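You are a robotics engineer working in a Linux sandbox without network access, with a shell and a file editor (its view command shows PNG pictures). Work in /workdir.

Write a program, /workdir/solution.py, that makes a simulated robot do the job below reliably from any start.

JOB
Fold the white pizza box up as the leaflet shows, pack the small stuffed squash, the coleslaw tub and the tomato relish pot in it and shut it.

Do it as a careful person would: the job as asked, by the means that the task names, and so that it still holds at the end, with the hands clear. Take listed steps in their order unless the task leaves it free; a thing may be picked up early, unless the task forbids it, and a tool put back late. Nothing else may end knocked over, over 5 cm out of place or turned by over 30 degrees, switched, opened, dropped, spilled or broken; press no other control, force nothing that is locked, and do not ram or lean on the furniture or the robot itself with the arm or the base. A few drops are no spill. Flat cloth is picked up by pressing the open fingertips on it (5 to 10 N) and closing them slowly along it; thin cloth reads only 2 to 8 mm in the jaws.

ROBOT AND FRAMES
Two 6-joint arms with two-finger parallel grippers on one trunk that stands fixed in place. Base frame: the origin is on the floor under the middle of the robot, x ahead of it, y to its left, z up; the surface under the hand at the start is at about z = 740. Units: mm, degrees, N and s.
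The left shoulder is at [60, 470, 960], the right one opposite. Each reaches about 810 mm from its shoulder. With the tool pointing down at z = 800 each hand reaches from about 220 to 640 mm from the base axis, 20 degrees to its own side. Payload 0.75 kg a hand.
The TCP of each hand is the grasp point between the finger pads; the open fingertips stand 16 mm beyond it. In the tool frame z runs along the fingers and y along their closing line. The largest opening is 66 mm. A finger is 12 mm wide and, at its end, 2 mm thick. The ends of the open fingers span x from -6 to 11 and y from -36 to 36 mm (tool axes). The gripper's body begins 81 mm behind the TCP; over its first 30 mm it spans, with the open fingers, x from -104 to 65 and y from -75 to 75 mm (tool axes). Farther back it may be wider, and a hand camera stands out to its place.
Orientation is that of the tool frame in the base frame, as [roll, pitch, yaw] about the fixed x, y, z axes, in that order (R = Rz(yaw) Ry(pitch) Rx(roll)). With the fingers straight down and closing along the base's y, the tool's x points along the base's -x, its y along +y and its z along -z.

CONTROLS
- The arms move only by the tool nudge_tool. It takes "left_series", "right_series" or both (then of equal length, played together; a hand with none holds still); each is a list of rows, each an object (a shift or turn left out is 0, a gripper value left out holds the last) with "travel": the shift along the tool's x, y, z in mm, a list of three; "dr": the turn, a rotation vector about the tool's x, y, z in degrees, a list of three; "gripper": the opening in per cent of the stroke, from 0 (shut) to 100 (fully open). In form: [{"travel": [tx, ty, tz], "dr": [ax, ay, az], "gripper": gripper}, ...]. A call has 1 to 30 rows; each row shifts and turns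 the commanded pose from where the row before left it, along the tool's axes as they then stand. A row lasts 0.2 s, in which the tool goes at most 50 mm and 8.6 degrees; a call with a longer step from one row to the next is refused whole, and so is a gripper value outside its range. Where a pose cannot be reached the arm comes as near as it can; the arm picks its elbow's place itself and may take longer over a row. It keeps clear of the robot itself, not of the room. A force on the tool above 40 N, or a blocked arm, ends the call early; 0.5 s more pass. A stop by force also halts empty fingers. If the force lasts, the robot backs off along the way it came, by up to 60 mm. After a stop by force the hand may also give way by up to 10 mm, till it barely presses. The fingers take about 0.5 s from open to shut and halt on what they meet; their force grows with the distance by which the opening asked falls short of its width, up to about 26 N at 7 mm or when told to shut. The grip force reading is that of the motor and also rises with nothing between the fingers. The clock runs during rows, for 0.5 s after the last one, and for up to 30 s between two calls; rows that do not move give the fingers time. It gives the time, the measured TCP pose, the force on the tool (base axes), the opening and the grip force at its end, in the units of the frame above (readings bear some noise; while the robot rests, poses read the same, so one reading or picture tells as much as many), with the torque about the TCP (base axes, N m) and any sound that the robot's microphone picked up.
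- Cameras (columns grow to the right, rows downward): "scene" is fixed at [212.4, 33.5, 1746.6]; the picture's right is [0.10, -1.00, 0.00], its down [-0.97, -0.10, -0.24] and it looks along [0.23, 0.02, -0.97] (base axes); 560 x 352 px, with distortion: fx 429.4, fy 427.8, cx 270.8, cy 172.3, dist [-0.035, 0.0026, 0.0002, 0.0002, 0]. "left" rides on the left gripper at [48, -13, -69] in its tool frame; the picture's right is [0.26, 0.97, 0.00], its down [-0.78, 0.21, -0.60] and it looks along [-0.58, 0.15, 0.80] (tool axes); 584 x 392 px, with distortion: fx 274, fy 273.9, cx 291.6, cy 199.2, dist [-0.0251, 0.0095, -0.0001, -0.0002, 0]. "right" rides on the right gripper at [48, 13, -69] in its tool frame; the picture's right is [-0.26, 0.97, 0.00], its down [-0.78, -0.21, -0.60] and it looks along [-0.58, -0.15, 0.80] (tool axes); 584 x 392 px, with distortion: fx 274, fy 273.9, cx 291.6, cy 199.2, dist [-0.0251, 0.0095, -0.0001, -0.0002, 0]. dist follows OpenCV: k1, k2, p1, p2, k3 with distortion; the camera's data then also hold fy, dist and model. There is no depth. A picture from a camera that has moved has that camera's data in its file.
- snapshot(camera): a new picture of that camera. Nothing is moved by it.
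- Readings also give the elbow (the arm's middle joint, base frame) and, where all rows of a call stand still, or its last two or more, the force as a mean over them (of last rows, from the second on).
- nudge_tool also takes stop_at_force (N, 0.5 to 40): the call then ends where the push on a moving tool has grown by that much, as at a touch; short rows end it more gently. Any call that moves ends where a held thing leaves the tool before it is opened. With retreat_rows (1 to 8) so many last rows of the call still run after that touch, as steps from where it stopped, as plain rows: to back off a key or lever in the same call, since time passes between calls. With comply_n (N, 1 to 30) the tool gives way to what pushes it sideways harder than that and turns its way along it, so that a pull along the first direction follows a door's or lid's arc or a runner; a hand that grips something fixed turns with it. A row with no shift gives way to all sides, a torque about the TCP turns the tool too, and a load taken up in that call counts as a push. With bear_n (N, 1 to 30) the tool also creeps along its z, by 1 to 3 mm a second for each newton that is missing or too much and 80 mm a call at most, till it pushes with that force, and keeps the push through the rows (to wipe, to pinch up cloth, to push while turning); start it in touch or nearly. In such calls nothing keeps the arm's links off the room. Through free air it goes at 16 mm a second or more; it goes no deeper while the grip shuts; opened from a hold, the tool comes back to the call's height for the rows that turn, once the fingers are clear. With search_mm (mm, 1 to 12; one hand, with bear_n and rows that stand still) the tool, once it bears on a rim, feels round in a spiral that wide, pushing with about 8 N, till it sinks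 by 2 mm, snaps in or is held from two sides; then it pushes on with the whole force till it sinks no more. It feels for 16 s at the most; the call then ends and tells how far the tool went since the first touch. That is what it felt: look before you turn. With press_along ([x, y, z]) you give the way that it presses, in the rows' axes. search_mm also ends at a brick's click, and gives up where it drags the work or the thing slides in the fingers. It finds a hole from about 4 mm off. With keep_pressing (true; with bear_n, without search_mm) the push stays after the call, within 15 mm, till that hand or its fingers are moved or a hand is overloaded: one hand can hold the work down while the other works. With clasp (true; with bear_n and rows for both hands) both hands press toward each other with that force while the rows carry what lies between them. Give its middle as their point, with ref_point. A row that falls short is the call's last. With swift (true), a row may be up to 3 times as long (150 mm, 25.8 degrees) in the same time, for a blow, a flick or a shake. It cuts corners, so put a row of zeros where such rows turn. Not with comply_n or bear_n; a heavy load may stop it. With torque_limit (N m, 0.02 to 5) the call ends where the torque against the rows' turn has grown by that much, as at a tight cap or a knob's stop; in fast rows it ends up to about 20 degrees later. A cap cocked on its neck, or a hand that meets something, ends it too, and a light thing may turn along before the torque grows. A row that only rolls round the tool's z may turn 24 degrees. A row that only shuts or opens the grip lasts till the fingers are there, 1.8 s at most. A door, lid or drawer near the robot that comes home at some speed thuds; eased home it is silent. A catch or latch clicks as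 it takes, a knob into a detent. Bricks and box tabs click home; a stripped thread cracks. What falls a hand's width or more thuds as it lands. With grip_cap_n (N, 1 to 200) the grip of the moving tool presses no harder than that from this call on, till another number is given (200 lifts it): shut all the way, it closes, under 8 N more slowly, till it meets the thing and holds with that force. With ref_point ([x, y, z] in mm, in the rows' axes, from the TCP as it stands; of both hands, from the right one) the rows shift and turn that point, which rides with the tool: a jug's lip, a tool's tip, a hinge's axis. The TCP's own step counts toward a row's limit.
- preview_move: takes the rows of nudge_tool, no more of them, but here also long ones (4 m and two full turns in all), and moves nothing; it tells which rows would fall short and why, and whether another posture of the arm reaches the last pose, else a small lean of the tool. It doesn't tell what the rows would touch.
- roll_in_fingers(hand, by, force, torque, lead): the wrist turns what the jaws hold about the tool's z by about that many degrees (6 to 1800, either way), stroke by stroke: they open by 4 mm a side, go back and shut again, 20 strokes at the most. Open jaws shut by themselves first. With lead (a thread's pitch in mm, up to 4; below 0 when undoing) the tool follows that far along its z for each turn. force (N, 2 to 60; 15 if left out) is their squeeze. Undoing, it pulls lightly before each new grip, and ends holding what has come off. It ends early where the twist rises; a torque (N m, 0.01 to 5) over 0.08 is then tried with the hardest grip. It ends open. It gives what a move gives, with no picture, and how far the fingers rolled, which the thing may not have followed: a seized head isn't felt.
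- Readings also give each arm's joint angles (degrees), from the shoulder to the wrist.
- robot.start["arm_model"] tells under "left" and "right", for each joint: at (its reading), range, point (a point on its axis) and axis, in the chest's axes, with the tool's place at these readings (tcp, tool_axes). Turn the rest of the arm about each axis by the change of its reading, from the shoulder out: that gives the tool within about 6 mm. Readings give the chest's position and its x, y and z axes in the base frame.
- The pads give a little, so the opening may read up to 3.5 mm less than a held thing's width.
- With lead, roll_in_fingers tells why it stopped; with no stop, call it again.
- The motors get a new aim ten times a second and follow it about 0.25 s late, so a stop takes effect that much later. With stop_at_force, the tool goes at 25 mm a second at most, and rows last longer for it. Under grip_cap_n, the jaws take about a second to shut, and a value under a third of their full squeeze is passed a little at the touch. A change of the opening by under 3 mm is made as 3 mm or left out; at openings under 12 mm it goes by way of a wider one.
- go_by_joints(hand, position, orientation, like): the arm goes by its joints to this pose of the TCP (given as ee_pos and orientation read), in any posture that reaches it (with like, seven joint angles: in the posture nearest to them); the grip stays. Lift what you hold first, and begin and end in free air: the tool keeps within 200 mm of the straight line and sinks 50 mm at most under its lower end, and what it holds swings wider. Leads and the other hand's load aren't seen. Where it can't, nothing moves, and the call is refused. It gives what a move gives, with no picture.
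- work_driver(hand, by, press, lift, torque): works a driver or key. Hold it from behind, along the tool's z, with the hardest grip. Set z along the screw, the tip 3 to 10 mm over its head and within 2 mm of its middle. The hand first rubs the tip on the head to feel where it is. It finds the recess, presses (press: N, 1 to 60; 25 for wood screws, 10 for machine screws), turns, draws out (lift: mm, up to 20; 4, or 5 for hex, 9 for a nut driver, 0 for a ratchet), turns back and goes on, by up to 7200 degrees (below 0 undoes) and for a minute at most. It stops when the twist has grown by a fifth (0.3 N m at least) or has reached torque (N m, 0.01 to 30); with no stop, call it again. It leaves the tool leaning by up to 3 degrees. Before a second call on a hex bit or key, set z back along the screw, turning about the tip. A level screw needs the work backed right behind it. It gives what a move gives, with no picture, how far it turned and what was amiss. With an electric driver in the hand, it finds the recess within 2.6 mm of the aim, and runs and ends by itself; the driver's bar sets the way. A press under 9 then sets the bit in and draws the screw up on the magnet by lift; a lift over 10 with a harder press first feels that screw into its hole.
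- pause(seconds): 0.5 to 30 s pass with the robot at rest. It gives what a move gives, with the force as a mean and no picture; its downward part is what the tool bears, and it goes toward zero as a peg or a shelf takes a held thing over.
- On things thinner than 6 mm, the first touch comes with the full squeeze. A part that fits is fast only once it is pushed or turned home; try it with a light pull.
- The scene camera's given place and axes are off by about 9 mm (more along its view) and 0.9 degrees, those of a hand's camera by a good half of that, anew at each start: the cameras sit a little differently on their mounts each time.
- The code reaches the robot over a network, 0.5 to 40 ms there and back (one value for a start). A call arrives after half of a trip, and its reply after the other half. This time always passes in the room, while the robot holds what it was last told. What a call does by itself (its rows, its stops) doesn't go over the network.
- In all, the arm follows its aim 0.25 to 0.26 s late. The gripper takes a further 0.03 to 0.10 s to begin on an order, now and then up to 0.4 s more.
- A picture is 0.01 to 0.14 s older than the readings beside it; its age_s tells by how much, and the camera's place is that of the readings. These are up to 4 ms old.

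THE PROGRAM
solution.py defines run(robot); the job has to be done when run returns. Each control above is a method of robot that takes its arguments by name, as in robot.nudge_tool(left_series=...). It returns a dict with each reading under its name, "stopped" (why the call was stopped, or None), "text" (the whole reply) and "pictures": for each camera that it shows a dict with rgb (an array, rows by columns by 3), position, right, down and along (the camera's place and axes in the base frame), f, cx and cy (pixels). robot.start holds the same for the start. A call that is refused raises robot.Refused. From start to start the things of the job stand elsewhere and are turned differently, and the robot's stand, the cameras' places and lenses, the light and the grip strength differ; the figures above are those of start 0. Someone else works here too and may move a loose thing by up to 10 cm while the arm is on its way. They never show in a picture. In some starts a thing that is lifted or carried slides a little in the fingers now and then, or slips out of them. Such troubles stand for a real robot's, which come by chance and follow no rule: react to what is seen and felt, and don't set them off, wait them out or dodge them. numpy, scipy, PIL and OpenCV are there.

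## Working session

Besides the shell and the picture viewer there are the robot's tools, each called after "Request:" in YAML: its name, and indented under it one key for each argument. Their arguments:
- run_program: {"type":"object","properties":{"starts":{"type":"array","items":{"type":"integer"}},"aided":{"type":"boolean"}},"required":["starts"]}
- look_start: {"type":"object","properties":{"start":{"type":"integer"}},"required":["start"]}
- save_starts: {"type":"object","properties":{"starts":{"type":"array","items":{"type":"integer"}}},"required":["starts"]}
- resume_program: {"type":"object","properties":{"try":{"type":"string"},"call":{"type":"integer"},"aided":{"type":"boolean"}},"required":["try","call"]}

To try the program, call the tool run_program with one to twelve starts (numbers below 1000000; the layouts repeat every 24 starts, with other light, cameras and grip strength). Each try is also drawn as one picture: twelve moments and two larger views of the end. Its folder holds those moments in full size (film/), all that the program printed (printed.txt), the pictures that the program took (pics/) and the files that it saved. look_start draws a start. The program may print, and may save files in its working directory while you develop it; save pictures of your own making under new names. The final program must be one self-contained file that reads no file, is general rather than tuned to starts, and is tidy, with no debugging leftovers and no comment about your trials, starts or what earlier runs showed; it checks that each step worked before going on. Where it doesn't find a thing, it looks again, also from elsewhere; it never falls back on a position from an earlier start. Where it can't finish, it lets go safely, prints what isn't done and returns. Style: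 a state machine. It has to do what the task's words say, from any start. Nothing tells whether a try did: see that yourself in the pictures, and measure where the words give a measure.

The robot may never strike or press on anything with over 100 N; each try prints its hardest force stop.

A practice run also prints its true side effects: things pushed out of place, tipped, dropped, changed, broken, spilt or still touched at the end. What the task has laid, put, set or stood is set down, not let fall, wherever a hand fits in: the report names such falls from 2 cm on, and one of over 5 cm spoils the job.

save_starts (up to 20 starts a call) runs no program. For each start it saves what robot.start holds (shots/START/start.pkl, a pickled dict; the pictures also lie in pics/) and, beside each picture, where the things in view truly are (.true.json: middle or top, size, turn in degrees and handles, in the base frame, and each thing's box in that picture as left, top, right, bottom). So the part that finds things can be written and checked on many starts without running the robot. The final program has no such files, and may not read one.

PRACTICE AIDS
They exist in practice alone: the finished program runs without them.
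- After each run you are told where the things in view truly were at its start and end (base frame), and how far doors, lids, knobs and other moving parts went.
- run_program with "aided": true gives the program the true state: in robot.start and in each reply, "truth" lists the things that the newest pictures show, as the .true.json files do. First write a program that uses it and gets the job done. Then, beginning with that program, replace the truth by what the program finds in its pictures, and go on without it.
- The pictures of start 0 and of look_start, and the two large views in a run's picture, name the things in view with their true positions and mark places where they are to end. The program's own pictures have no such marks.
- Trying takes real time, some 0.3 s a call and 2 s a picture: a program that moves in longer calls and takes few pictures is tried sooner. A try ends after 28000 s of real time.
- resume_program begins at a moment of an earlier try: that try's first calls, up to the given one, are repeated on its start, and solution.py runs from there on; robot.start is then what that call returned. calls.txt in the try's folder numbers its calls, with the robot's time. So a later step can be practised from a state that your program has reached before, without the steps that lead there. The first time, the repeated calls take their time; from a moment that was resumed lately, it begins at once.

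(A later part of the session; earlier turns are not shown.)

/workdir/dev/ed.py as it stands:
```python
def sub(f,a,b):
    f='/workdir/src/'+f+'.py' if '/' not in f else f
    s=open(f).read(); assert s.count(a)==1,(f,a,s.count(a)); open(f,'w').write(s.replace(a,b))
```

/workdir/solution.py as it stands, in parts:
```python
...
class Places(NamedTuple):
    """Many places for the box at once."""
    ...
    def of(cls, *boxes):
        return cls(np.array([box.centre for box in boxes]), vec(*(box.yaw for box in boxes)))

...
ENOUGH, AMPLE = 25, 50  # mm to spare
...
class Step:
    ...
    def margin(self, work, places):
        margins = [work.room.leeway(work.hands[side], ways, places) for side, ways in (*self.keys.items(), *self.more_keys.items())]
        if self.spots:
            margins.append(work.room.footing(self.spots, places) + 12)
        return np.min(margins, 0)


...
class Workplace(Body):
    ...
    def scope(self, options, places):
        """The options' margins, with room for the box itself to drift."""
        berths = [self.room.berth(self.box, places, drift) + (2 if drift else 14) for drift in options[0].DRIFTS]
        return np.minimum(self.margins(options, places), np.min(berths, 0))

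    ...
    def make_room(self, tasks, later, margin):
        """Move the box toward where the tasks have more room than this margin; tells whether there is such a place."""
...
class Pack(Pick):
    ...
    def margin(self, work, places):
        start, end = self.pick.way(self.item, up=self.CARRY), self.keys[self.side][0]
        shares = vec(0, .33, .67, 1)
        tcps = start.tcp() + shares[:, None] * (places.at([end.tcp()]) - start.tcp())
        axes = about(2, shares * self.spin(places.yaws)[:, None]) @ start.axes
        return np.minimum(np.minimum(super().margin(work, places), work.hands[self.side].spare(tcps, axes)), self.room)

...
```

```bash
cd /workdir && grep -n "choose\|make_do\|ENOUGH\|AMPLE" src/*.py && sed -n 420,520p src/f_work.py && cat src/j_main.py
```

```text
src/d_see.py:111:        profile = np.choose(self.channel[:, None], [sum(view.sample(channel, line + k * along) for k in (-1, 0, 1)) / 3
src/f_work.py:8:ENOUGH, AMPLE = 25, 50  # mm to spare
src/f_work.py:356:    def choose(self, tasks, later=()):
src/f_work.py:361:            if best >= ENOUGH or not self.make_room(tasks, later, best):
src/f_work.py:365:        options, margin = next(pair for pair in zip(tasks, margins) if pair[1].max() >= min(best, ENOUGH))
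src/f_work.py:366:        ranked = [index for index in np.argsort(-np.minimum(margin, AMPLE), kind="stable") if margin[index] >= min(best, ENOUGH)]
src/f_work.py:369:    def make_do(self):
src/f_work.py:394:        now, afterwards = ([np.clip(self.scope(options, places).max(0), -20, AMPLE) for options in group]
src/i_pack.py:186:                room = min(work.room.leeway(hand, ways, Places(NOWHERE[None], vec(0)), low=False)[0], AMPLE - grip.awkwardness())
src/j_main.py:31:            step = self.work.choose(tasks, later)
src/j_main.py:33:                self.work.make_do()
src/j_main.py:100:        steps = (work.choose([task], tasks[index + 1:]) for index, task in enumerate(tasks))
            road = (margin[a] > 8) & (margin[b] > 8) & (carrier.STEERS | (np.abs(places.yaws[a] - places.yaws[b]) < 1))
            links += [(held, held + layer * count, carrier.effort + 30 * strain[held]),
                      (a[road] + layer * count, b[road] + layer * count, 1 + (apart * (strain[a] + strain[b]) / 2)[road])]
        first, second, effort = map(np.concatenate, zip(*links))
        graph = csr_matrix((effort, (first, second)), shape=(count * (len(carriers) + 1),) * 2)
        return csgraph.dijkstra(graph, directed=False, indices=0, return_predecessors=True)


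# ---------------------------------------------------------------- the job

class Job:
    """The state machine. A state looks at what is left to do, does one piece of it and names the state that follows."""

    PATIENCE = 28

    def __init__(self, robot):
        self.work, self.visits = Workplace(robot), collections.Counter()

    def run(self, state="survey"):
        while state != "done":
            self.visits[state] += 1
            if self.visits[state] > self.PATIENCE:
                print(f"Not done: the job got no further than '{state.replace('_', ' ')}'.")
                break
            try:
                state = getattr(self, state)()
                self.work.setbacks = 0
            except (Setback, self.work.robot.Refused, ValueError, cv2.error) as trouble:
                print(f"{state.replace('_', ' ')}: {trouble}")
                self.visits[state] += 1
                self.work.setbacks += 1
                self.work.let_go()

    def step(self, tasks, later=()):
        """Carry out a step for one of the tasks; tells whether there was any."""
        if tasks:
            step = self.work.choose(tasks, later)
            if not step:
                self.work.make_do()
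                raise Setback("there is no room to work at the box")
            self.work.enlist(step.side)
            step.carry_out(self.work)
        return bool(tasks)

    def strokes(self, creases, kind=Stroke):
        """Tasks for the creases that do not stand yet, the most advanced first."""
        angles = self.work.box.angles
        return [kind.options(crease) for crease in sorted(creases, key=lambda crease: -angles[crease.panel])
                if angles[crease.panel] + angles[INNER] * (crease.panel == TOP) < crease.rest]

    def orbits(self, kind, corners):
        return [kind.options(corner) for corner in corners if self.work.box.angles[EARS[corner]] < kind.LEAST]

    def locked(self):
        """The front wall looks locked, and its tabs were heard to go in or have had many tries to."""
        return front_locked(self.work.box) and ("click" in self.work.heard or self.visits["lock_front"] > 6)

    def survey(self):
        self.work.survey()
        return "raise_sides"

    def raise_sides(self):
        return "raise_sides" if self.step(self.strokes(SIDE_CREASES), self.orbits(Orbit, EARS)) else "turn_ears"

    def turn_ears(self):
        return "turn_ears" if self.step(self.orbits(Orbit, EARS), [Lock.options()]) else "crease_roll"

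    def crease_roll(self):
        return "crease_roll" if self.step(self.strokes([ROLL_CREASE]), [Lock.options()]) else "raise_front"

    def raise_front(self):
        return "raise_front" if self.step(self.strokes([WALL_CREASE], WallStroke), [Lock.options()]) else "set_front"

    def set_front(self):
        self.step([WallStroke.options(UPRIGHT_CREASE)], [Lock.options()])
        return "lock_front" if self.work.box.angles[FRONT] > UPRIGHT_CREASE.rest else "raise_front"

    def lock_front(self):
        if not self.locked():
            self.step([Lock.options()])
        return "square_ears" if self.locked() else "lock_front" if front_stands(self.work.box) else "raise_front"

    def square_ears(self):
        tasks = self.orbits(SecondOrbit, [(-1, -1), (1, -1)])
        return "square_ears" if self.step(tasks, self.strokes(LID_CREASES)) else "bend_flaps"

    def bend_flaps(self):
        later = [RaiseLid.options(self.work.box)]
        return "bend_flaps" if self.step(self.strokes(LID_CREASES), later) else "raise_lid"

    def raise_lid(self):
        if lid_angle(self.work.box) > 62:
            return "pack"
        self.step([RaiseLid.options(self.work.box)])
        return "raise_lid"

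    def pack(self):
        work = self.work
        left = [food for food in FOODS if food not in work.packed]
        if not left:
            work.check_packing()
            return "tuck_lid" if len(work.packed) == len(FOODS) else "pack"
        if any(food not in work.items for food in left):
            work.find_food([food for food in left if food not in work.items])
        tasks = [task for task in (Pack.options(work, work.items[food]) for food in left) if task]
        steps = (work.choose([task], tasks[index + 1:]) for index, task in enumerate(tasks))
        step = next(filter(None, steps), None) or Fetch.option(work, work.items[left[0]])
        if not step:
            work.doubt(work.items[left[0]])
            raise Setback(f"the {left[0].name} is out of reach")
        work.enlist(step.side)
        step.carry_out(work)
        return "pack"

    def tuck_lid(self):
        if lid_tucked(self.work.box):
            return "press_lid"
        self.step([[Clasp(self.work.box)]])
        return "tuck_lid"

    def press_lid(self):
        if not lid_tucked(self.work.box):
            return "tuck_lid"
        self.step([Press.options()])
        return "clear_hands" if lid_angle(self.work.box) > 174 else "press_lid"

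    def clear_hands(self):
        self.work.park(self.work.hands.values(), self.work.ceiling())
        print("The box is folded, packed and shut.")
        return "done"


def run(robot):
    Job(robot).run()
```

```bash
cd /workdir/dev && cat > _f.py <<'EOF'
from ed import sub
sub('f_work', '''        for _ in range(4):
            margins = [self.scope(options, Places.of(self.box))[:, 0] for options in tasks]
            best = max(margin.max() for margin in margins)
            if best >= ENOUGH or not self.make_room(tasks, later, best):
                break
''', '''        for moves in itertools.count():
            margins = [self.scope(options, Places.of(self.box))[:, 0] for options in tasks]
            best = max(margin.max() for margin in margins)
            if best >= ENOUGH - 3 * moves or moves == 4 or not self.make_room(tasks, later, best):
                break
''')
EOF
python3 _f.py && cd .. && ./build.sh && diff sol_123.py solution.py; python3 -m pyflakes solution.py 2>/dev/null | head; sed -n 50,125p src/g_fold.py; sed -n 175,215p src/g_fold.py
```

```text
1223,1224c1223,1226
<             clear = self.room is None or self.room.clearance(hull_of(way)).min() > 15
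<             if clear and hand.spare(way.tcp()[None], way.axes[None]) > 8 and way.point[0] > PLATFORM_FRONT + 50:
---
>             hull = hull_of(way)
>             off_robot = way.point[0] > PLATFORM_FRONT + 50 and norm((hull - SHOULDER[hand.side])[:, :2]).min() > 100
>             clear = self.room is None or self.room.clearance(hull).min() > 15
>             if off_robot and clear and hand.spare(way.tcp()[None], way.axes[None]) > 8:
1410c1412
<         for _ in range(4):
---
>         for moves in itertools.count():
1413c1415
<             if best >= ENOUGH or not self.make_room(tasks, later, best):
---
>             if best >= ENOUGH - 3 * moves or moves == 4 or not self.make_room(tasks, later, best):
1537a1540,1543
>     def aside(self, box):
>         """How much farther out than their places the fingers come down, to be clear of the panel's edge."""
>         return self.ASIDE
> 
1551c1557
<         work.approach(hand, self.way(0, OPEN, up=work.ceiling(), aside=self.ASIDE))
---
>         work.approach(hand, self.way(0, OPEN, up=work.ceiling(), aside=self.aside(work.box)))
1569c1575
<         hand, aside = work.right, self.ASIDE
---
>         hand, aside = work.right, self.aside(work.box)
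1663a1670,1674
>     @staticmethod
>     def overhang(box):
>         """How far the inner wall's edge reaches in over the floor."""
>         return -cosd(np.cumsum(box.angles[[FRONT, TOP, INNER]])) @ (WALL, 7, WALL)
> 
1665,1667c1676,1679
<         """As near to the wall as the inner wall's edge allows."""
<         overhang = -cosd(np.cumsum(box.angles[[FRONT, TOP, INNER]])) @ (WALL, 7, WALL)
<         return min(super().best_inset(box), max(21, overhang + 10))
---
>         return min(super().best_inset(box), max(21, self.overhang(box) + 12))
> 
>     def aside(self, box):
>         return np.clip(self.best_inset(box) - self.overhang(box) - 12, 0, self.ASIDE)
    def way(self, tilt, width, press=0, up=0, aside=0, grip=None):
        return Way(self.middle + self.out * (aside - self.inset) + Z * up, turn(self.axis * tilt) @ frame(-Z, self.out * self.finger),
                   width, -self.finger, -Z * press - self.out * 2 * (press > 20), grip)

    def widest(self, rest):
        """The inset at which the outer finger just clears the edge of a panel at this angle."""
        return OPEN - self.crease.length * (1 if rest < self.LOW else cosd(rest) - .1 * sind(rest))

    def best_inset(self, box):
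        return min(self.widest(box.angles[self.crease.panel]) - 4, self.DEEPEST)

    def aside(self, box):
        """How much farther out than their places the fingers come down, to be clear of the panel's edge."""
        return self.ASIDE

    def span(self, angle, tilt):
        """The opening with the panel at this angle and its edge on the outer finger, which tapers."""
        length, inset = self.crease.length, self.inset
        height = length * sind(angle - tilt) - inset * sind(tilt)
        return inset * cosd(tilt) + length * cosd(angle - tilt) - .1 * height + CARD / 2 * abs(sind(angle - tilt))

    def carried(self, rest, tilt):
        """The panel's angle if its edge stays where it first met the outer finger."""
        return tilt + np.degrees(np.arcsin(np.minimum(1, self.inset * sind(tilt) / self.crease.length + sind(rest))))

    def carry_out(self, work):
        hand, crease = work.right, self.crease
        self.inset = self.best_inset(work.box)
        work.approach(hand, self.way(0, OPEN, up=work.ceiling(), aside=self.aside(work.box)))
        level = self.land(work)
        rest = work.box.angles[crease.panel]
        if crease.sweep and rest > 52:
            reached = self.sweep(work, *crease.sweep)
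            for ear in set(crease.beside) & set(EARS.values()) if crease in SIDE_CREASES else ():
                work.box = work.box.bent(ear, -9, 5)  # splayed by the floor
        else:
            reached = self.bend(work, rest, level)
        self.straighten(work, rest)
        work.expect(crease.panel, max(rest, .58 * (reached - 8)), crease.beside)
        work.withdraw(hand, [self.way(3, OPEN), self.way(3, OPEN, up=5, aside=-4),
                             self.way(0, OPEN, up=work.ceiling() + 10, aside=-4)], [crease.panel])
        if work.box.angles[crease.panel] < min(rest + 3, crease.rest):
            raise Setback("the card did not come up")

    def land(self, work):
        """Set the inner fingertip down and check where; returns the tilt at which the stroke begins."""
        hand, aside = work.right, self.aside(work.box)
        for _ in range(3):
            rest, self.inset = work.box.angles[self.crease.panel], self.best_inset(work.box)
            if rest < self.LOW:
                work.home_in(hand, work.placed([self.way(-2, OPEN, up=16, aside=aside), self.way(-7, OPEN, up=11)]))
                level = self.rock(work)
            else:
                work.home_in(hand, work.placed([self.way(0, OPEN, up=10, aside=aside), self.way(0, OPEN, up=6)]))
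                work.touch(hand, self.way(0, OPEN, 16))
                work.see(hand, [HELD])
                level = 0
            self.inset = (self.middle - work.box.local(hand.tip(-self.finger))) @ self.out
            if 4 < self.inset < self.widest(work.box.angles[self.crease.panel]) + 1 and (rest >= self.LOW or level < -.6):
                return self.load(work, level, rest < self.LOW)
            work.move(hand, work.placed([self.way(0, OPEN), self.way(0, OPEN, up=10)]))
            aside = 0
        raise Setback("the fingers do not come down across the crease")

    def rock(self, work):
        """Touch the table with the outer fingertip and the card with the inner; returns the tilt at which both touch."""
        hand = work.right
        work.bear(hand, work.placed([self.way(-7, OPEN, up=5), self.way(-7, OPEN, 20, up=5)]))
        on_table = hand.joints
        work.bear(hand, work.placed([self.way(1, OPEN, 20)]))
        hand.raised(TABLE + CARD - hand.tip(-self.finger)[2])
        work.see(hand, [HELD])
        return np.degrees((hand.tip(self.finger, on_table)[2] - hand.tip(-self.finger)[2]) / OPEN)

    def tilt(self, work):
        along = work.right.pose()[1][:, 2] @ work.box.axes
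        return goal

    def straighten(self, work, rest):
        """Let the panel spring back and stand the hand upright again, still holding the card down."""
        hand = work.right
        top, width = max(self.tilt(work), 1), hand.opening
        ways = [self.way(top, width, 20, grip=width + 4)]
        for share in np.linspace(1, 0, int(top / 8) + 2)[1:]:
            ways.append(self.way(top * share, OPEN - max(0, 62 - width) * share ** (4 if rest < 7 else 1.4), 18))
        work.move(hand, work.placed(ways))


class WallStroke(Stroke):
    """The front wall is raised by its top corner. Once it is upright, the inner finger eases the roll back open a little."""
    STEEPEST, ASIDE = 45, 12

    @staticmethod
    def overhang(box):
        """How far the inner wall's edge reaches in over the floor."""
        return -cosd(np.cumsum(box.angles[[FRONT, TOP, INNER]])) @ (WALL, 7, WALL)

    def best_inset(self, box):
        return min(super().best_inset(box), max(21, self.overhang(box) + 12))

    def aside(self, box):
        return np.clip(self.best_inset(box) - self.overhang(box) - 12, 0, self.ASIDE)

    def bend(self, work, rest, level):
        reached, hand = super().bend(work, rest, level), work.right
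        extra = np.clip((work.box.angles[[TOP, INNER]].sum() - 77) / 2, 0, 3.5)
        for side in SIDES.values():
            work.box = work.box.bent(side, min(work.box.angles[side], 78), 5)  # the ears ride up on the wall
        if reached > 76:
            ways = work.placed([self.way(tilt, self.span(reached + 2 * (tilt < 20), tilt) - extra * (tilt < 10), self.PRESS)
                                for tilt in (40, 33, 26, 19, 12, 6, 3)])
            if work.bear(hand, ways[:4], each=2, grip_cap_n=10) and work.bear(hand, ways[4:], each=2, grip_cap_n=14):
                work.wait(8)
            work.box = work.box.bent(TOP, 64, 5)
        return reached
```

Request:
run_program:
  starts: [262,224,220,167,168,169,170,171,173,175,177,178]

```text
start 262: the program ran to its end; ended at 1268 s after 775 calls; force stops 1, the hardest at 41 N; side effects: none; picture: runs/125_start262/film.png
truly, at the start (base frame, mm): white pizza box middle [312.0, -291.0, 741.0], turned 178.0 degrees; small stuffed squash middle [462.0, 81.0, 768.0], turned -65.0 degrees; white pizza box inside top [311.0, -293.0, 743.0], turned 178.0 degrees; coleslaw tub middle [353.0, 31.0, 769.0], turned -65.0 degrees; tomato relish pot middle [283.0, -1.0, 765.0], turned -65.0 degrees; cherry cheese board middle [394.0, 50.0, 745.0], turned -65.0 degrees; white pizza box inner wall middle [318.0, -125.0, 741.0], turned to -0.0 degrees (shut 90.0, open 0.0); white pizza box wall top middle [317.0, -152.0, 741.0], turned to -0.0 degrees (shut 90.0, open 0.0); white pizza box front wall middle [316.0, -180.0, 741.0], turned to -0.0 degrees (shut 90.0, open 0.0); white pizza box left side middle [438.0, -296.0, 741.0], turned to 0.0 degrees (shut 90.0, open 0.0); pizza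 box leaflet middle [615.0, -340.0, 873.0], turned -87.0 degrees; white pizza box left front ear middle [442.0, -184.0, 741.0], turned to -0.0 degrees (shut 90.0, open 0.0); white pizza box left back ear middle [433.0, -407.0, 741.0], turned to 0.0 degrees (shut 90.0, open 0.0); white pizza box back wall middle [308.0, -403.0, 741.0], turned to -0.0 degrees (shut 90.0, open 0.0); white pizza box right front ear middle [190.0, -175.0, 741.0], turned to -0.0 degrees (shut 90.0, open 0.0); white pizza box left lid wing middle [420.0, -516.0, 741.0], turned to 0.0 degrees (shut 90.0, open 0.0)
truly, at the end (base frame, mm): white pizza box middle [355.0, -178.0, 741.0], turned 102.0 degrees; small stuffed squash middle [340.0, -133.0, 761.0], turned 101.0 degrees; white pizza box inside top [354.0, -178.0, 743.0], turned 102.0 degrees; coleslaw tub middle [389.0, -216.0, 762.0], turned 60.0 degrees; tomato relish pot middle [324.0, -227.0, 758.0], turned 94.0 degrees; white pizza box left side middle [376.0, -277.0, 766.0], turned to 91.2 degrees (shut 90.0, open 0.0); white pizza box left back ear middle [293.0, -267.0, 765.0], turned to 97.8 degrees (shut 90.0, open 0.0); pizza box leaflet middle [629.0, -339.0, 873.0], turned -88.0 degrees; white pizza box lid middle [351.0, -179.0, 788.0], turned to 91.0 degrees (shut 90.0, open 0.0); white pizza box back wall middle [271.0, -196.0, 766.0], turned to 90.4 degrees (shut 90.0, open 0.0); checked napkin middle [503.0, -854.0, 760.0], its own corners [[595.0, -812.0, 741.0], [556.0, -904.0, 741.0], [517.0, -971.0, 756.0], [404.0, -733.0, 741.0]], 30% lying open
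truly, parts that move: white pizza box inner wall turns from 90 (shut) to 0 (open) degrees: -0 at the start, -1.1 to 103.8 on the way, 89.1 at the end; white pizza box wall top turns from 90 (shut) to 0 (open) degrees: -0 at the start, -0 to 136.2 on the way, 90.1 at the end; white pizza box front wall turns from 90 (shut) to 0 (open) degrees: -0 at the start, -0.2 to 90.5 on the way, 89.4 at the end; white pizza box left side turns from 90 (shut) to 0 (open) degrees: 0 at the start, 0 to 148 on the way, 91.2 at the end; white pizza box left front ear turns from 90 (shut) to 0 (open) degrees: -0 at the start, -27.8 to 120.6 on the way, 89.6 at the end; white pizza box left back ear turns from 90 (shut) to 0 (open) degrees: 0 at the start, -27.8 to 171.1 on the way, 97.8 at the end; white pizza box back wall turns from 90 (shut) to 0 (open) degrees: -0 at the start, -1.1 to 90.7 on the way, 90.4 at the end; white pizza box right front ear turns from 90 (shut) to 0 (open) degrees: -0 at the start, -24.9 to 118.4 on the way, 89.6 at the end
raise sides: a move fell short
raise sides: a move fell short
raise sides: there is no room to work at the box
raise sides: there is no room to work at the box
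The box is folded, packed and shut.

start 224: the program ran to its end; ended at 1129 s after 692 calls; force stops 1, the hardest at 40 N; side effects: none; picture: runs/125_start224/film.png
truly, at the start (base frame, mm): white pizza box middle [327.0, -151.0, 741.0], turned -150.0 degrees; small stuffed squash middle [446.0, 137.0, 768.0], turned -95.0 degrees; white pizza box inside top [328.0, -153.0, 743.0], turned -150.0 degrees; coleslaw tub middle [326.0, 146.0, 769.0], turned -95.0 degrees; tomato relish pot middle [249.0, 152.0, 765.0], turned -95.0 degrees; cherry cheese board middle [371.0, 143.0, 745.0], turned -95.0 degrees; white pizza box back wall middle [383.0, -248.0, 741.0], turned to -0.0 degrees (shut 90.0, open 0.0); white pizza box left front ear middle [379.0, 9.0, 741.0], turned to -0.0 degrees (shut 90.0, open 0.0); white pizza box left back ear middle [492.0, -184.0, 741.0], turned to 0.0 degrees (shut 90.0, open 0.0); white pizza box left side middle [436.0, -88.0, 741.0], turned to 0.0 degrees (shut 90.0, open 0.0); white pizza box inner wall middle [243.0, -7.0, 741.0], turned to -0.0 degrees (shut 90.0, open 0.0); white pizza box right back ear middle [274.0, -310.0, 741.0], turned to 0.0 degrees (shut 90.0, open 0.0); white pizza box right side middle [218.0, -215.0, 741.0], turned to 0.0 degrees (shut 90.0, open 0.0); white pizza box lid middle [436.0, -339.0, 741.0], turned to 0.0 degrees (shut 90.0, open 0.0); white pizza box wall top middle [257.0, -31.0, 741.0], turned to -0.0 degrees (shut 90.0, open 0.0); white pizza box front wall middle [271.0, -55.0, 741.0], turned to -0.0 degrees (shut 90.0, open 0.0)
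truly, at the end (base frame, mm): white pizza box middle [369.0, -168.0, 741.0], turned 119.0 degrees; small stuffed squash middle [341.0, -135.0, 761.0], turned 118.0 degrees; white pizza box inside top [367.0, -169.0, 743.0], turned 119.0 degrees; coleslaw tub middle [350.0, -224.0, 762.0], turned 27.0 degrees; tomato relish pot middle [426.0, -185.0, 758.0], turned -112.0 degrees; white pizza box left back ear middle [334.0, -271.0, 765.0], turned to 98.1 degrees (shut 90.0, open 0.0); white pizza box left lid wing middle [413.0, -255.0, 771.0], turned to 88.1 degrees (shut 90.0, open 0.0); white pizza box left side middle [417.0, -257.0, 766.0], turned to 91.1 degrees (shut 90.0, open 0.0); checked napkin middle [503.0, -805.0, 760.0], its own corners [[595.0, -762.0, 741.0], [556.0, -854.0, 741.0], [517.0, -921.0, 756.0], [404.0, -683.0, 741.0]], 30% lying open; white pizza box back wall middle [292.0, -210.0, 766.0], turned to 88.7 degrees (shut 90.0, open 0.0); white pizza box lid middle [363.0, -171.0, 790.0], turned to 91.8 degrees (shut 90.0, open 0.0)
truly, parts that move: white pizza box back wall turns from 90 (shut) to 0 (open) degrees: -0 at the start, -0.7 to 91.4 on the way, 88.7 at the end; white pizza box left front ear turns from 90 (shut) to 0 (open) degrees: -0 at the start, -27.8 to 119.2 on the way, 89.6 at the end; white pizza box left back ear turns from 90 (shut) to 0 (open) degrees: 0 at the start, -27.8 to 172 on the way, 98.1 at the end; white pizza box left side turns from 90 (shut) to 0 (open) degrees: 0 at the start, 0 to 148 on the way, 91.1 at the end; white pizza box inner wall turns from 90 (shut) to 0 (open) degrees: -0 at the start, -2.4 to 102.1 on the way, 87.1 at the end; white pizza box right back ear turns from 90 (shut) to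 0 (open) degrees: 0 at the start, -28.1 to 168.8 on the way, 97 at the end; white pizza box right side turns from 90 (shut) to 0 (open) degrees: 0 at the start, 0 to 148.2 on the way, 90.5 at the end; white pizza box lid turns from 90 (shut) to 0 (open) degrees: 0 at the start, -0.5 to 91.8 on the way, 91.8 at the end
The box is folded, packed and shut.

start 220: the program ran to its end; ended at 1077 s after 635 calls; force stops 2, the hardest at 43 N; side effects: none; picture: runs/125_start220/film.png
truly, at the start (base frame, mm): white pizza box middle [427.0, -85.0, 741.0], turned 163.0 degrees; small stuffed squash middle [495.0, 248.0, 768.0], turned -71.0 degrees; white pizza box inside top [427.0, -87.0, 743.0], turned 163.0 degrees; coleslaw tub middle [381.0, 209.0, 769.0], turned -71.0 degrees; tomato relish pot middle [308.0, 185.0, 765.0], turned -71.0 degrees; white pizza box right back ear middle [274.0, -153.0, 741.0], turned to 0.0 degrees (shut 90.0, open 0.0); white pizza box right side middle [307.0, -47.0, 741.0], turned to 0.0 degrees (shut 90.0, open 0.0); cherry cheese board middle [424.0, 224.0, 745.0], turned -71.0 degrees; white pizza box back wall middle [394.0, -191.0, 741.0], turned to -0.0 degrees (shut 90.0, open 0.0); white pizza box right lid wing middle [251.0, -261.0, 741.0], turned to 0.0 degrees (shut 90.0, open 0.0); white pizza box lid middle [362.0, -292.0, 741.0], turned to 0.0 degrees (shut 90.0, open 0.0); white pizza box right front ear middle [340.0, 60.0, 741.0], turned to -0.0 degrees (shut 90.0, open 0.0); white pizza box front wall middle [460.0, 21.0, 741.0], turned to -0.0 degrees (shut 90.0, open 0.0); white pizza box left back ear middle [514.0, -228.0, 741.0], turned to 0.0 degrees (shut 90.0, open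 0.0); white pizza box left side middle [547.0, -123.0, 741.0], turned to 0.0 degrees (shut 90.0, open 0.0); white pizza box wall top middle [469.0, 48.0, 741.0], turned to -0.0 degrees (shut 90.0, open 0.0)
truly, at the end (base frame, mm): white pizza box middle [386.0, -137.0, 741.0], turned 122.0 degrees; small stuffed squash middle [354.0, -103.0, 761.0], turned 121.0 degrees; white pizza box inside top [384.0, -138.0, 743.0], turned 122.0 degrees; coleslaw tub middle [430.0, -161.0, 762.0], turned 133.0 degrees; tomato relish pot middle [372.0, -196.0, 758.0], turned 110.0 degrees; checked napkin middle [553.0, -704.0, 760.0], its own corners [[645.0, -662.0, 741.0], [606.0, -754.0, 741.0], [567.0, -821.0, 756.0], [454.0, -583.0, 741.0]], 30% lying open; white pizza box left back ear middle [356.0, -242.0, 765.0], turned to 95.9 degrees (shut 90.0, open 0.0); white pizza box left side middle [439.0, -223.0, 766.0], turned to 91.1 degrees (shut 90.0, open 0.0); cherry cheese board middle [424.0, 224.0, 745.0], turned -71.0 degrees; white pizza box back wall middle [312.0, -183.0, 766.0], turned to 89.5 degrees (shut 90.0, open 0.0)
truly, parts that move: white pizza box right back ear turns from 90 (shut) to 0 (open) degrees: 0 at the start, -26.8 to 172 on the way, 98.3 at the end; white pizza box right side turns from 90 (shut) to 0 (open) degrees: 0 at the start, 0 to 147.3 on the way, 89.5 at the end; white pizza box back wall turns from 90 (shut) to 0 (open) degrees: -0 at the start, -1.4 to 90.7 on the way, 89.5 at the end; white pizza box right lid wing turns from 90 (shut) to 0 (open) degrees: 0 at the start, 0 to 92.8 on the way, 87.8 at the end; white pizza box lid turns from 90 (shut) to 0 (open) degrees: 0 at the start, -0.5 to 91.8 on the way, 91.8 at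 the end; white pizza box right front ear turns from 90 (shut) to 0 (open) degrees: -0 at the start, -26.4 to 126.3 on the way, 89.6 at the end; white pizza box front wall turns from 90 (shut) to 0 (open) degrees: -0 at the start, -0.2 to 90.5 on the way, 89.5 at the end; white pizza box left back ear turns from 90 (shut) to 0 (open) degrees: 0 at the start, -27.5 to 168.3 on the way, 95.9 at the end
pack: the coleslaw tub is not quite where it was
The box is folded, packed and shut.

start 167: the program ran to its end; ended at 1104 s after 685 calls; force stops 3, the hardest at 40 N; side effects: none; picture: runs/125_start167/film.png
truly, at the start (base frame, mm): white pizza box middle [456.0, -148.0, 741.0], turned -172.0 degrees; small stuffed squash middle [536.0, 212.0, 768.0], turned -82.0 degrees; white pizza box inside top [456.0, -149.0, 743.0], turned -172.0 degrees; coleslaw tub middle [418.0, 194.0, 769.0], turned -82.0 degrees; tomato relish pot middle [341.0, 183.0, 765.0], turned -82.0 degrees; white pizza box right side middle [330.0, -164.0, 741.0], turned to 0.0 degrees (shut 90.0, open 0.0); white pizza box right back ear middle [345.0, -274.0, 741.0], turned to 0.0 degrees (shut 90.0, open 0.0); white pizza box right front ear middle [316.0, -53.0, 741.0], turned to -0.0 degrees (shut 90.0, open 0.0); white pizza box back wall middle [470.0, -258.0, 741.0], turned to -0.0 degrees (shut 90.0, open 0.0); white pizza box front wall middle [441.0, -37.0, 741.0], turned to -0.0 degrees (shut 90.0, open 0.0); white pizza box wall top middle [437.0, -10.0, 741.0], turned to -0.0 degrees (shut 90.0, open 0.0); white pizza box inner wall middle [434.0, 18.0, 741.0], turned to -0.0 degrees (shut 90.0, open 0.0); white pizza box left side middle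 [581.0, -131.0, 741.0], turned to 0.0 degrees (shut 90.0, open 0.0); white pizza box right lid wing middle [369.0, -381.0, 741.0], turned to 0.0 degrees (shut 90.0, open 0.0); white pizza box lid middle [484.0, -363.0, 741.0], turned to 0.0 degrees (shut 90.0, open 0.0); white pizza box left back ear middle [595.0, -241.0, 741.0], turned to 0.0 degrees (shut 90.0, open 0.0)
truly, at the end (base frame, mm): white pizza box middle [424.0, -120.0, 741.0], turned 122.0 degrees; small stuffed squash middle [394.0, -85.0, 761.0], turned 121.0 degrees; white pizza box inside top [422.0, -121.0, 743.0], turned 122.0 degrees; coleslaw tub middle [469.0, -140.0, 762.0], turned 125.0 degrees; tomato relish pot middle [414.0, -176.0, 758.0], turned 123.0 degrees; white pizza box left back ear middle [395.0, -224.0, 765.0], turned to 96.7 degrees (shut 90.0, open 0.0); white pizza box left side middle [477.0, -205.0, 766.0], turned to 91.2 degrees (shut 90.0, open 0.0); cherry cheese board middle [462.0, 201.0, 745.0], turned -82.0 degrees
truly, parts that move: white pizza box right side turns from 90 (shut) to 0 (open) degrees: 0 at the start, 0 to 143.8 on the way, 91.2 at the end; white pizza box right back ear turns from 90 (shut) to 0 (open) degrees: 0 at the start, -17.3 to 170 on the way, 97.1 at the end; white pizza box right front ear turns from 90 (shut) to 0 (open) degrees: -0 at the start, -17 to 129.5 on the way, 89.6 at the end; white pizza box back wall turns from 90 (shut) to 0 (open) degrees: -0 at the start, -1.1 to 90.8 on the way, 90.7 at the end; white pizza box front wall turns from 90 (shut) to 0 (open) degrees: -0 at the start, -0.2 to 90.5 on the way, 89.4 at the end; white pizza box wall top turns from 90 (shut) to 0 (open) degrees: -0 at the start, -0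 to 147.3 on the way, 87.4 at the end; white pizza box inner wall turns from 90 (shut) to 0 (open) degrees: -0 at the start, -3 to 103.6 on the way, 91.7 at the end; white pizza box left side turns from 90 (shut) to 0 (open) degrees: 0 at the start, 0 to 148.6 on the way, 91.2 at the end
The box is folded, packed and shut.

start 168: the program ran to its end; ended at 1038 s after 644 calls; force stops 1, the hardest at 40 N; side effects: none; picture: runs/125_start168/film.png
truly, at the start (base frame, mm): white pizza box middle [437.0, -16.0, 741.0], turned 175.0 degrees; small stuffed squash middle [590.0, 323.0, 768.0], turned -76.0 degrees; white pizza box inside top [437.0, -17.0, 743.0], turned 175.0 degrees; coleslaw tub middle [473.0, 294.0, 769.0], turned -76.0 degrees; tomato relish pot middle [399.0, 275.0, 765.0], turned -76.0 degrees; white pizza box right side middle [311.0, -5.0, 741.0], turned to 0.0 degrees (shut 90.0, open 0.0); white pizza box right front ear middle [321.0, 107.0, 741.0], turned to -0.0 degrees (shut 90.0, open 0.0); white pizza box right back ear middle [302.0, -115.0, 741.0], turned to 0.0 degrees (shut 90.0, open 0.0); white pizza box front wall middle [446.0, 95.0, 741.0], turned to -0.0 degrees (shut 90.0, open 0.0); white pizza box back wall middle [428.0, -127.0, 741.0], turned to -0.0 degrees (shut 90.0, open 0.0); white pizza box wall top middle [449.0, 123.0, 741.0], turned to -0.0 degrees (shut 90.0, open 0.0); white pizza box inner wall middle [451.0, 150.0, 741.0], turned to -0.0 degrees (shut 90.0, open 0.0); white pizza box right lid wing middle [303.0, -226.0, 741.0], turned to 0.0 degrees (shut 90.0, open 0.0); white pizza box lid middle [419.0, -232.0, 741.0], turned to 0.0 degrees (shut 90.0, open 0.0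); white pizza box left side middle [563.0, -26.0, 741.0], turned to 0.0 degrees (shut 90.0, open 0.0); white pizza box left front ear middle [572.0, 86.0, 741.0], turned to -0.0 degrees (shut 90.0, open 0.0)
truly, at the end (base frame, mm): white pizza box middle [396.0, -113.0, 741.0], turned 127.0 degrees; small stuffed squash middle [367.0, -76.0, 761.0], turned -53.0 degrees; white pizza box inside top [395.0, -114.0, 743.0], turned 127.0 degrees; coleslaw tub middle [443.0, -128.0, 762.0], turned 138.0 degrees; tomato relish pot middle [387.0, -170.0, 758.0], turned 156.0 degrees; checked napkin middle [603.0, -654.0, 760.0], its own corners [[695.0, -612.0, 741.0], [656.0, -704.0, 741.0], [617.0, -771.0, 756.0], [504.0, -533.0, 741.0]], 30% lying open; cherry cheese board middle [517.0, 305.0, 745.0], turned -76.0 degrees; white pizza box left back ear middle [376.0, -220.0, 765.0], turned to 96.4 degrees (shut 90.0, open 0.0); white pizza box left side middle [457.0, -194.0, 766.0], turned to 91.2 degrees (shut 90.0, open 0.0)
truly, parts that move: white pizza box right side turns from 90 (shut) to 0 (open) degrees: 0 at the start, 0 to 146.5 on the way, 91.1 at the end; white pizza box right front ear turns from 90 (shut) to 0 (open) degrees: -0 at the start, -23.8 to 106.5 on the way, 89.6 at the end; white pizza box right back ear turns from 90 (shut) to 0 (open) degrees: 0 at the start, -24.1 to 170.7 on the way, 97.3 at the end; white pizza box front wall turns from 90 (shut) to 0 (open) degrees: -0 at the start, -0.2 to 90.5 on the way, 89.5 at the end; white pizza box back wall turns from 90 (shut) to 0 (open) degrees: -0 at the start, -0.6 to 90.7 on the way, 89 at the end; white pizza box wall top turns from 90 (shut) to 0 (open) degrees: -0 at the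 start, -0 to 142.1 on the way, 82.4 at the end; white pizza box inner wall turns from 90 (shut) to 0 (open) degrees: -0 at the start, -2.3 to 106.5 on the way, 96.6 at the end; white pizza box right lid wing turns from 90 (shut) to 0 (open) degrees: 0 at the start, 0 to 95 on the way, 88 at the end
The box is folded, packed and shut.

start 169: the program ran to its end; ended at 1068 s after 661 calls; force stops 0; side effects: none; picture: runs/125_start169/film.png
truly, at the start (base frame, mm): white pizza box middle [479.0, -153.0, 741.0], turned -169.0 degrees; small stuffed squash middle [706.0, 208.0, 768.0], turned -76.0 degrees; white pizza box inside top [480.0, -154.0, 743.0], turned -169.0 degrees; coleslaw tub middle [590.0, 180.0, 769.0], turned -76.0 degrees; tomato relish pot middle [515.0, 162.0, 765.0], turned -76.0 degrees; white pizza box right side middle [356.0, -177.0, 741.0], turned to 0.0 degrees (shut 90.0, open 0.0); white pizza box right front ear middle [334.0, -67.0, 741.0], turned to -0.0 degrees (shut 90.0, open 0.0); white pizza box inner wall middle [447.0, 11.0, 741.0], turned to -0.0 degrees (shut 90.0, open 0.0); white pizza box front wall middle [458.0, -44.0, 741.0], turned to -0.0 degrees (shut 90.0, open 0.0); cherry cheese board middle [633.0, 191.0, 745.0], turned -76.0 degrees; white pizza box right back ear middle [378.0, -286.0, 741.0], turned to 0.0 degrees (shut 90.0, open 0.0); white pizza box wall top middle [452.0, -16.0, 741.0], turned to -0.0 degrees (shut 90.0, open 0.0); white pizza box back wall middle [501.0, -262.0, 741.0], turned to -0.0 degrees (shut 90.0, open 0.0); white pizza box left front ear middle [581.0, -18.0, 741.0], turned to -0.0 degrees (shut 90.0, open 0.0); white pizza box right lid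 wing middle [409.0, -392.0, 741.0], turned to 0.0 degrees (shut 90.0, open 0.0); white pizza box left side middle [603.0, -128.0, 741.0], turned to 0.0 degrees (shut 90.0, open 0.0)
truly, at the end (base frame, mm): white pizza box middle [436.0, -120.0, 741.0], turned 115.0 degrees; small stuffed squash middle [412.0, -82.0, 761.0], turned 116.0 degrees; white pizza box inside top [434.0, -121.0, 743.0], turned 115.0 degrees; coleslaw tub middle [478.0, -145.0, 762.0], turned 178.0 degrees; tomato relish pot middle [417.0, -175.0, 758.0], turned 178.0 degrees; white pizza box left back ear middle [395.0, -221.0, 765.0], turned to 96.1 degrees (shut 90.0, open 0.0); white pizza box left side middle [479.0, -211.0, 766.0], turned to 91.1 degrees (shut 90.0, open 0.0)
truly, parts that move: white pizza box right side turns from 90 (shut) to 0 (open) degrees: 0 at the start, 0 to 147.4 on the way, 90.9 at the end; white pizza box right front ear turns from 90 (shut) to 0 (open) degrees: -0 at the start, -26.5 to 128.7 on the way, 89.6 at the end; white pizza box inner wall turns from 90 (shut) to 0 (open) degrees: -0 at the start, -2.4 to 110.5 on the way, 94.8 at the end; white pizza box front wall turns from 90 (shut) to 0 (open) degrees: -0 at the start, -0.2 to 90.4 on the way, 89.4 at the end; white pizza box right back ear turns from 90 (shut) to 0 (open) degrees: 0 at the start, -26.8 to 170.9 on the way, 97.4 at the end; white pizza box wall top turns from 90 (shut) to 0 (open) degrees: -0 at the start, -0 to 133 on the way, 84.3 at the end; white pizza box back wall turns from 90 (shut) to 0 (open) degrees: -0 at the start, -1.2 to 90.7 on the way, 90.6 at the end; white pizza box left front ear turns from 90 (shut) to 0 (open) degrees: -0 at the start, -30.2 to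 125.7 on the way, 89.6 at the end
raise sides: the card did not come up
The box is folded, packed and shut.

start 170: the program ran to its end; ended at 1028 s after 640 calls; force stops 0; side effects: none; picture: runs/125_start170/film.png
truly, at the start (base frame, mm): white pizza box middle [383.0, -87.0, 741.0], turned 176.0 degrees; small stuffed squash middle [542.0, 233.0, 768.0], turned -89.0 degrees; white pizza box inside top [383.0, -88.0, 743.0], turned 176.0 degrees; coleslaw tub middle [422.0, 231.0, 769.0], turned -89.0 degrees; tomato relish pot middle [345.0, 229.0, 765.0], turned -89.0 degrees; white pizza box right side middle [258.0, -78.0, 741.0], turned to 0.0 degrees (shut 90.0, open 0.0); white pizza box front wall middle [391.0, 24.0, 741.0], turned to -0.0 degrees (shut 90.0, open 0.0); white pizza box back wall middle [376.0, -198.0, 741.0], turned to -0.0 degrees (shut 90.0, open 0.0); white pizza box right front ear middle [266.0, 34.0, 741.0], turned to -0.0 degrees (shut 90.0, open 0.0); white pizza box wall top middle [393.0, 52.0, 741.0], turned to -0.0 degrees (shut 90.0, open 0.0); white pizza box right back ear middle [250.0, -188.0, 741.0], turned to 0.0 degrees (shut 90.0, open 0.0); white pizza box left side middle [509.0, -95.0, 741.0], turned to 0.0 degrees (shut 90.0, open 0.0); white pizza box inner wall middle [395.0, 80.0, 741.0], turned to -0.0 degrees (shut 90.0, open 0.0); white pizza box left front ear middle [517.0, 17.0, 741.0], turned to -0.0 degrees (shut 90.0, open 0.0); white pizza box left back ear middle [502.0, -206.0, 741.0], turned to 0.0 degrees (shut 90.0, open 0.0); white pizza box lid middle [369.0, -303.0, 741.0], turned to 0.0 degrees (shut 90.0, open 0.0)
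truly, at the end (base frame, mm): white pizza box middle [419.0, -122.0, 741.0], turned 127.0 degrees; small stuffed squash middle [386.0, -93.0, 761.0], turned 128.0 degrees; white pizza box inside top [417.0, -123.0, 743.0], turned 127.0 degrees; coleslaw tub middle [465.0, -140.0, 762.0], turned 134.0 degrees; tomato relish pot middle [411.0, -186.0, 758.0], turned 153.0 degrees; white pizza box left back ear middle [398.0, -229.0, 765.0], turned to 95.0 degrees (shut 90.0, open 0.0); checked napkin middle [603.0, -705.0, 760.0], its own corners [[695.0, -662.0, 741.0], [656.0, -754.0, 741.0], [617.0, -821.0, 756.0], [504.0, -583.0, 741.0]], 30% lying open; cherry cheese board middle [467.0, 231.0, 745.0], turned -89.0 degrees; white pizza box left lid wing middle [475.0, -202.0, 769.0], turned to 88.0 degrees (shut 90.0, open 0.0); white pizza box back wall middle [349.0, -174.0, 766.0], turned to 89.5 degrees (shut 90.0, open 0.0); white pizza box left side middle [479.0, -203.0, 766.0], turned to 91.0 degrees (shut 90.0, open 0.0)
truly, parts that move: white pizza box right side turns from 90 (shut) to 0 (open) degrees: 0 at the start, 0 to 146 on the way, 90.1 at the end; white pizza box front wall turns from 90 (shut) to 0 (open) degrees: -0 at the start, -0.2 to 90.5 on the way, 89.5 at the end; white pizza box back wall turns from 90 (shut) to 0 (open) degrees: -0 at the start, -0.9 to 90.7 on the way, 89.5 at the end; white pizza box right front ear turns from 90 (shut) to 0 (open) degrees: -0 at the start, -22.4 to 126.4 on the way, 89.6 at the end; white pizza box wall top turns from 90 (shut) to 0 (open) degrees: -0 at the start, -0.1 to 134.3 on the way, 83.5 at the end; white pizza box right back ear turns from 90 (shut) to 0 (open) degrees: 0 at the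 start, -22.7 to 169.4 on the way, 95.4 at the end; white pizza box left side turns from 90 (shut) to 0 (open) degrees: 0 at the start, 0 to 148.9 on the way, 91 at the end; white pizza box inner wall turns from 90 (shut) to 0 (open) degrees: -0 at the start, -2.8 to 109.6 on the way, 95.6 at the end
pack: the coleslaw tub is not where it was
The box is folded, packed and shut.

start 171: the program ran to its end; ended at 999 s after 632 calls; force stops 0; side effects: none; picture: runs/125_start171/film.png
truly, at the start (base frame, mm): white pizza box middle [396.0, -75.0, 741.0], turned 169.0 degrees; small stuffed squash middle [540.0, 224.0, 768.0], turned -95.0 degrees; white pizza box inside top [396.0, -76.0, 743.0], turned 169.0 degrees; coleslaw tub middle [420.0, 234.0, 769.0], turned -95.0 degrees; tomato relish pot middle [343.0, 241.0, 765.0], turned -95.0 degrees; cherry cheese board middle [465.0, 230.0, 745.0], turned -95.0 degrees; white pizza box right side middle [273.0, -50.0, 741.0], turned to 0.0 degrees (shut 90.0, open 0.0); white pizza box back wall middle [375.0, -184.0, 741.0], turned to -0.0 degrees (shut 90.0, open 0.0); white pizza box right back ear middle [251.0, -159.0, 741.0], turned to 0.0 degrees (shut 90.0, open 0.0); white pizza box inner wall middle [429.0, 89.0, 741.0], turned to -0.0 degrees (shut 90.0, open 0.0); white pizza box right front ear middle [294.0, 60.0, 741.0], turned to -0.0 degrees (shut 90.0, open 0.0); white pizza box front wall middle [418.0, 35.0, 741.0], turned to -0.0 degrees (shut 90.0, open 0.0); white pizza box wall top middle [423.0, 62.0, 741.0], turned to -0.0 degrees (shut 90.0, open 0.0); white pizza box left side middle [520.0, -99.0, 741.0], turned to 0.0 degrees (shut 90.0, open 0.0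); white pizza box lid middle [354.0, -288.0, 741.0], turned to -0.0 degrees (shut 90.0, open 0.0); white pizza box left back ear middle [499.0, -207.0, 741.0], turned to 0.0 degrees (shut 90.0, open 0.0)
truly, at the end (base frame, mm): white pizza box middle [379.0, -132.0, 741.0], turned 125.0 degrees; small stuffed squash middle [354.0, -95.0, 761.0], turned -53.0 degrees; white pizza box inside top [378.0, -133.0, 743.0], turned 125.0 degrees; coleslaw tub middle [419.0, -147.0, 762.0], turned 94.0 degrees; tomato relish pot middle [367.0, -189.0, 758.0], turned 143.0 degrees; white pizza box left back ear middle [357.0, -238.0, 765.0], turned to 97.5 degrees (shut 90.0, open 0.0); checked napkin middle [603.0, -705.0, 760.0], its own corners [[695.0, -662.0, 741.0], [656.0, -754.0, 741.0], [617.0, -821.0, 756.0], [504.0, -583.0, 741.0]], 30% lying open; white pizza box left side middle [438.0, -215.0, 766.0], turned to 91.1 degrees (shut 90.0, open 0.0); white pizza box back wall middle [308.0, -182.0, 766.0], turned to 88.3 degrees (shut 90.0, open 0.0); cherry cheese board middle [465.0, 230.0, 745.0], turned -95.0 degrees
truly, parts that move: white pizza box right side turns from 90 (shut) to 0 (open) degrees: 0 at the start, 0 to 145.5 on the way, 90.5 at the end; white pizza box back wall turns from 90 (shut) to 0 (open) degrees: -0 at the start, -0.8 to 91.1 on the way, 88.3 at the end; white pizza box right back ear turns from 90 (shut) to 0 (open) degrees: 0 at the start, -21.6 to 165.5 on the way, 93.9 at the end; white pizza box inner wall turns from 90 (shut) to 0 (open) degrees: -0 at the start, -2.3 to 109.9 on the way, 94.1 at the end; white pizza box right front ear turns from 90 (shut) to 0 (open) degrees: -0 at the start, -21.3 to 127 on the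 way, 89.6 at the end; white pizza box front wall turns from 90 (shut) to 0 (open) degrees: -0 at the start, -0.2 to 90.5 on the way, 89.4 at the end; white pizza box wall top turns from 90 (shut) to 0 (open) degrees: -0 at the start, -0.1 to 141.9 on the way, 85.1 at the end; white pizza box left side turns from 90 (shut) to 0 (open) degrees: 0 at the start, 0 to 147 on the way, 91.1 at the end
tuck lid: the box was not where it had been
The box is folded, packed and shut.

start 173: the program ran to its end; ended at 1072 s after 642 calls; force stops 0; side effects: none; picture: runs/125_start173/film.png
truly, at the start (base frame, mm): white pizza box middle [357.0, -168.0, 741.0], turned -178.0 degrees; small stuffed squash middle [456.0, 114.0, 768.0], turned -104.0 degrees; white pizza box inside top [357.0, -170.0, 743.0], turned -178.0 degrees; coleslaw tub middle [340.0, 142.0, 769.0], turned -104.0 degrees; tomato relish pot middle [265.0, 160.0, 765.0], turned -104.0 degrees; white pizza box back wall middle [361.0, -280.0, 741.0], turned to -0.0 degrees (shut 90.0, open 0.0); white pizza box right side middle [231.0, -173.0, 741.0], turned to 0.0 degrees (shut 90.0, open 0.0); white pizza box left side middle [483.0, -164.0, 741.0], turned to 0.0 degrees (shut 90.0, open 0.0); white pizza box right back ear middle [235.0, -284.0, 741.0], turned to 0.0 degrees (shut 90.0, open 0.0); white pizza box left back ear middle [487.0, -274.0, 741.0], turned to 0.0 degrees (shut 90.0, open 0.0); white pizza box front wall middle [353.0, -57.0, 741.0], turned to -0.0 degrees (shut 90.0, open 0.0); white pizza box lid middle [365.0, -386.0, 741.0], turned to 0.0 degrees (shut 90.0, open 0.0); white pizza box wall top middle [352.0, -29.0, 741.0], turned to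 -0.0 degrees (shut 90.0, open 0.0); cherry cheese board middle [384.0, 131.0, 745.0], turned -104.0 degrees; white pizza box right front ear middle [227.0, -61.0, 741.0], turned to -0.0 degrees (shut 90.0, open 0.0); white pizza box left front ear middle [479.0, -51.0, 741.0], turned to -0.0 degrees (shut 90.0, open 0.0)
truly, at the end (base frame, mm): white pizza box middle [378.0, -158.0, 741.0], turned 114.0 degrees; small stuffed squash middle [351.0, -121.0, 761.0], turned 114.0 degrees; white pizza box inside top [377.0, -159.0, 743.0], turned 114.0 degrees; coleslaw tub middle [419.0, -183.0, 762.0], turned 145.0 degrees; tomato relish pot middle [356.0, -213.0, 758.0], turned 68.0 degrees; white pizza box left back ear middle [335.0, -259.0, 765.0], turned to 94.8 degrees (shut 90.0, open 0.0); white pizza box left lid wing middle [417.0, -248.0, 769.0], turned to 88.0 degrees (shut 90.0, open 0.0); white pizza box left side middle [420.0, -250.0, 766.0], turned to 91.1 degrees (shut 90.0, open 0.0); checked napkin middle [503.0, -805.0, 760.0], its own corners [[595.0, -762.0, 741.0], [556.0, -854.0, 741.0], [517.0, -921.0, 756.0], [404.0, -683.0, 741.0]], 30% lying open; white pizza box back wall middle [299.0, -194.0, 766.0], turned to 90.2 degrees (shut 90.0, open 0.0); white pizza box lid middle [374.0, -160.0, 788.0], turned to 91.5 degrees (shut 90.0, open 0.0)
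truly, parts that move: white pizza box back wall turns from 90 (shut) to 0 (open) degrees: -0 at the start, -0.8 to 90.7 on the way, 90.2 at the end; white pizza box right side turns from 90 (shut) to 0 (open) degrees: 0 at the start, 0 to 145.7 on the way, 91 at the end; white pizza box left side turns from 90 (shut) to 0 (open) degrees: 0 at the start, 0 to 148.6 on the way, 91.1 at the end; white pizza box right back ear turns from 90 (shut) to 0 (open) degrees: 0 at the start, -22.4 to 166.1 on the way, 94.6 at the end; white pizza box left back ear turns from 90 (shut) to 0 (open) degrees: 0 at the start, -29.8 to 166.3 on the way, 94.8 at the end; white pizza box front wall turns from 90 (shut) to 0 (open) degrees: -0 at the start, -0.2 to 90.5 on the way, 89.4 at the end; white pizza box lid turns from 90 (shut) to 0 (open) degrees: 0 at the start, -1.1 to 91.5 on the way, 91.5 at the end; white pizza box wall top turns from 90 (shut) to 0 (open) degrees: -0 at the start, -0 to 137.4 on the way, 87.9 at the end
pack: the squash did not stay in the fingers
pack: the squash lay on its side
The box is folded, packed and shut.

start 175: the program ran to its end; ended at 1032 s after 641 calls; force stops 0; side effects: none; picture: runs/125_start175/film.png
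truly, at the start (base frame, mm): white pizza box middle [320.0, -24.0, 741.0], turned 179.0 degrees; small stuffed squash middle [415.0, 276.0, 768.0], turned 88.0 degrees; white pizza box inside top [320.0, -25.0, 743.0], turned 179.0 degrees; coleslaw tub middle [535.0, 273.0, 769.0], turned 88.0 degrees; tomato relish pot middle [612.0, 271.0, 765.0], turned 88.0 degrees; cherry cheese board middle [490.0, 274.0, 745.0], turned 88.0 degrees; white pizza box inner wall middle [323.0, 143.0, 741.0], turned to -0.0 degrees (shut 90.0, open 0.0); white pizza box wall top middle [322.0, 115.0, 741.0], turned to -0.0 degrees (shut 90.0, open 0.0); white pizza box right side middle [193.0, -21.0, 741.0], turned to -0.0 degrees (shut 90.0, open 0.0); white pizza box front wall middle [322.0, 88.0, 741.0], turned to -0.0 degrees (shut 90.0, open 0.0); white pizza box back wall middle [318.0, -135.0, 741.0], turned to -0.0 degrees (shut 90.0, open 0.0); white pizza box left front ear middle [448.0, 86.0, 741.0], turned to -0.0 degrees (shut 90.0, open 0.0); white pizza box right front ear middle [196.0, 91.0, 741.0], turned to -0.0 degrees (shut 90.0, open 0.0); white pizza box right back ear middle [192.0, -132.0, 741.0], turned to 0.0 degrees (shut 90.0, open 0.0); white pizza box left side middle [446.0, -26.0, 741.0], turned to 0.0 degrees (shut 90.0, open 0.0); white pizza box left back ear middle [443.0, -137.0, 741.0], turned to 0.0 degrees (shut 90.0, open 0.0)
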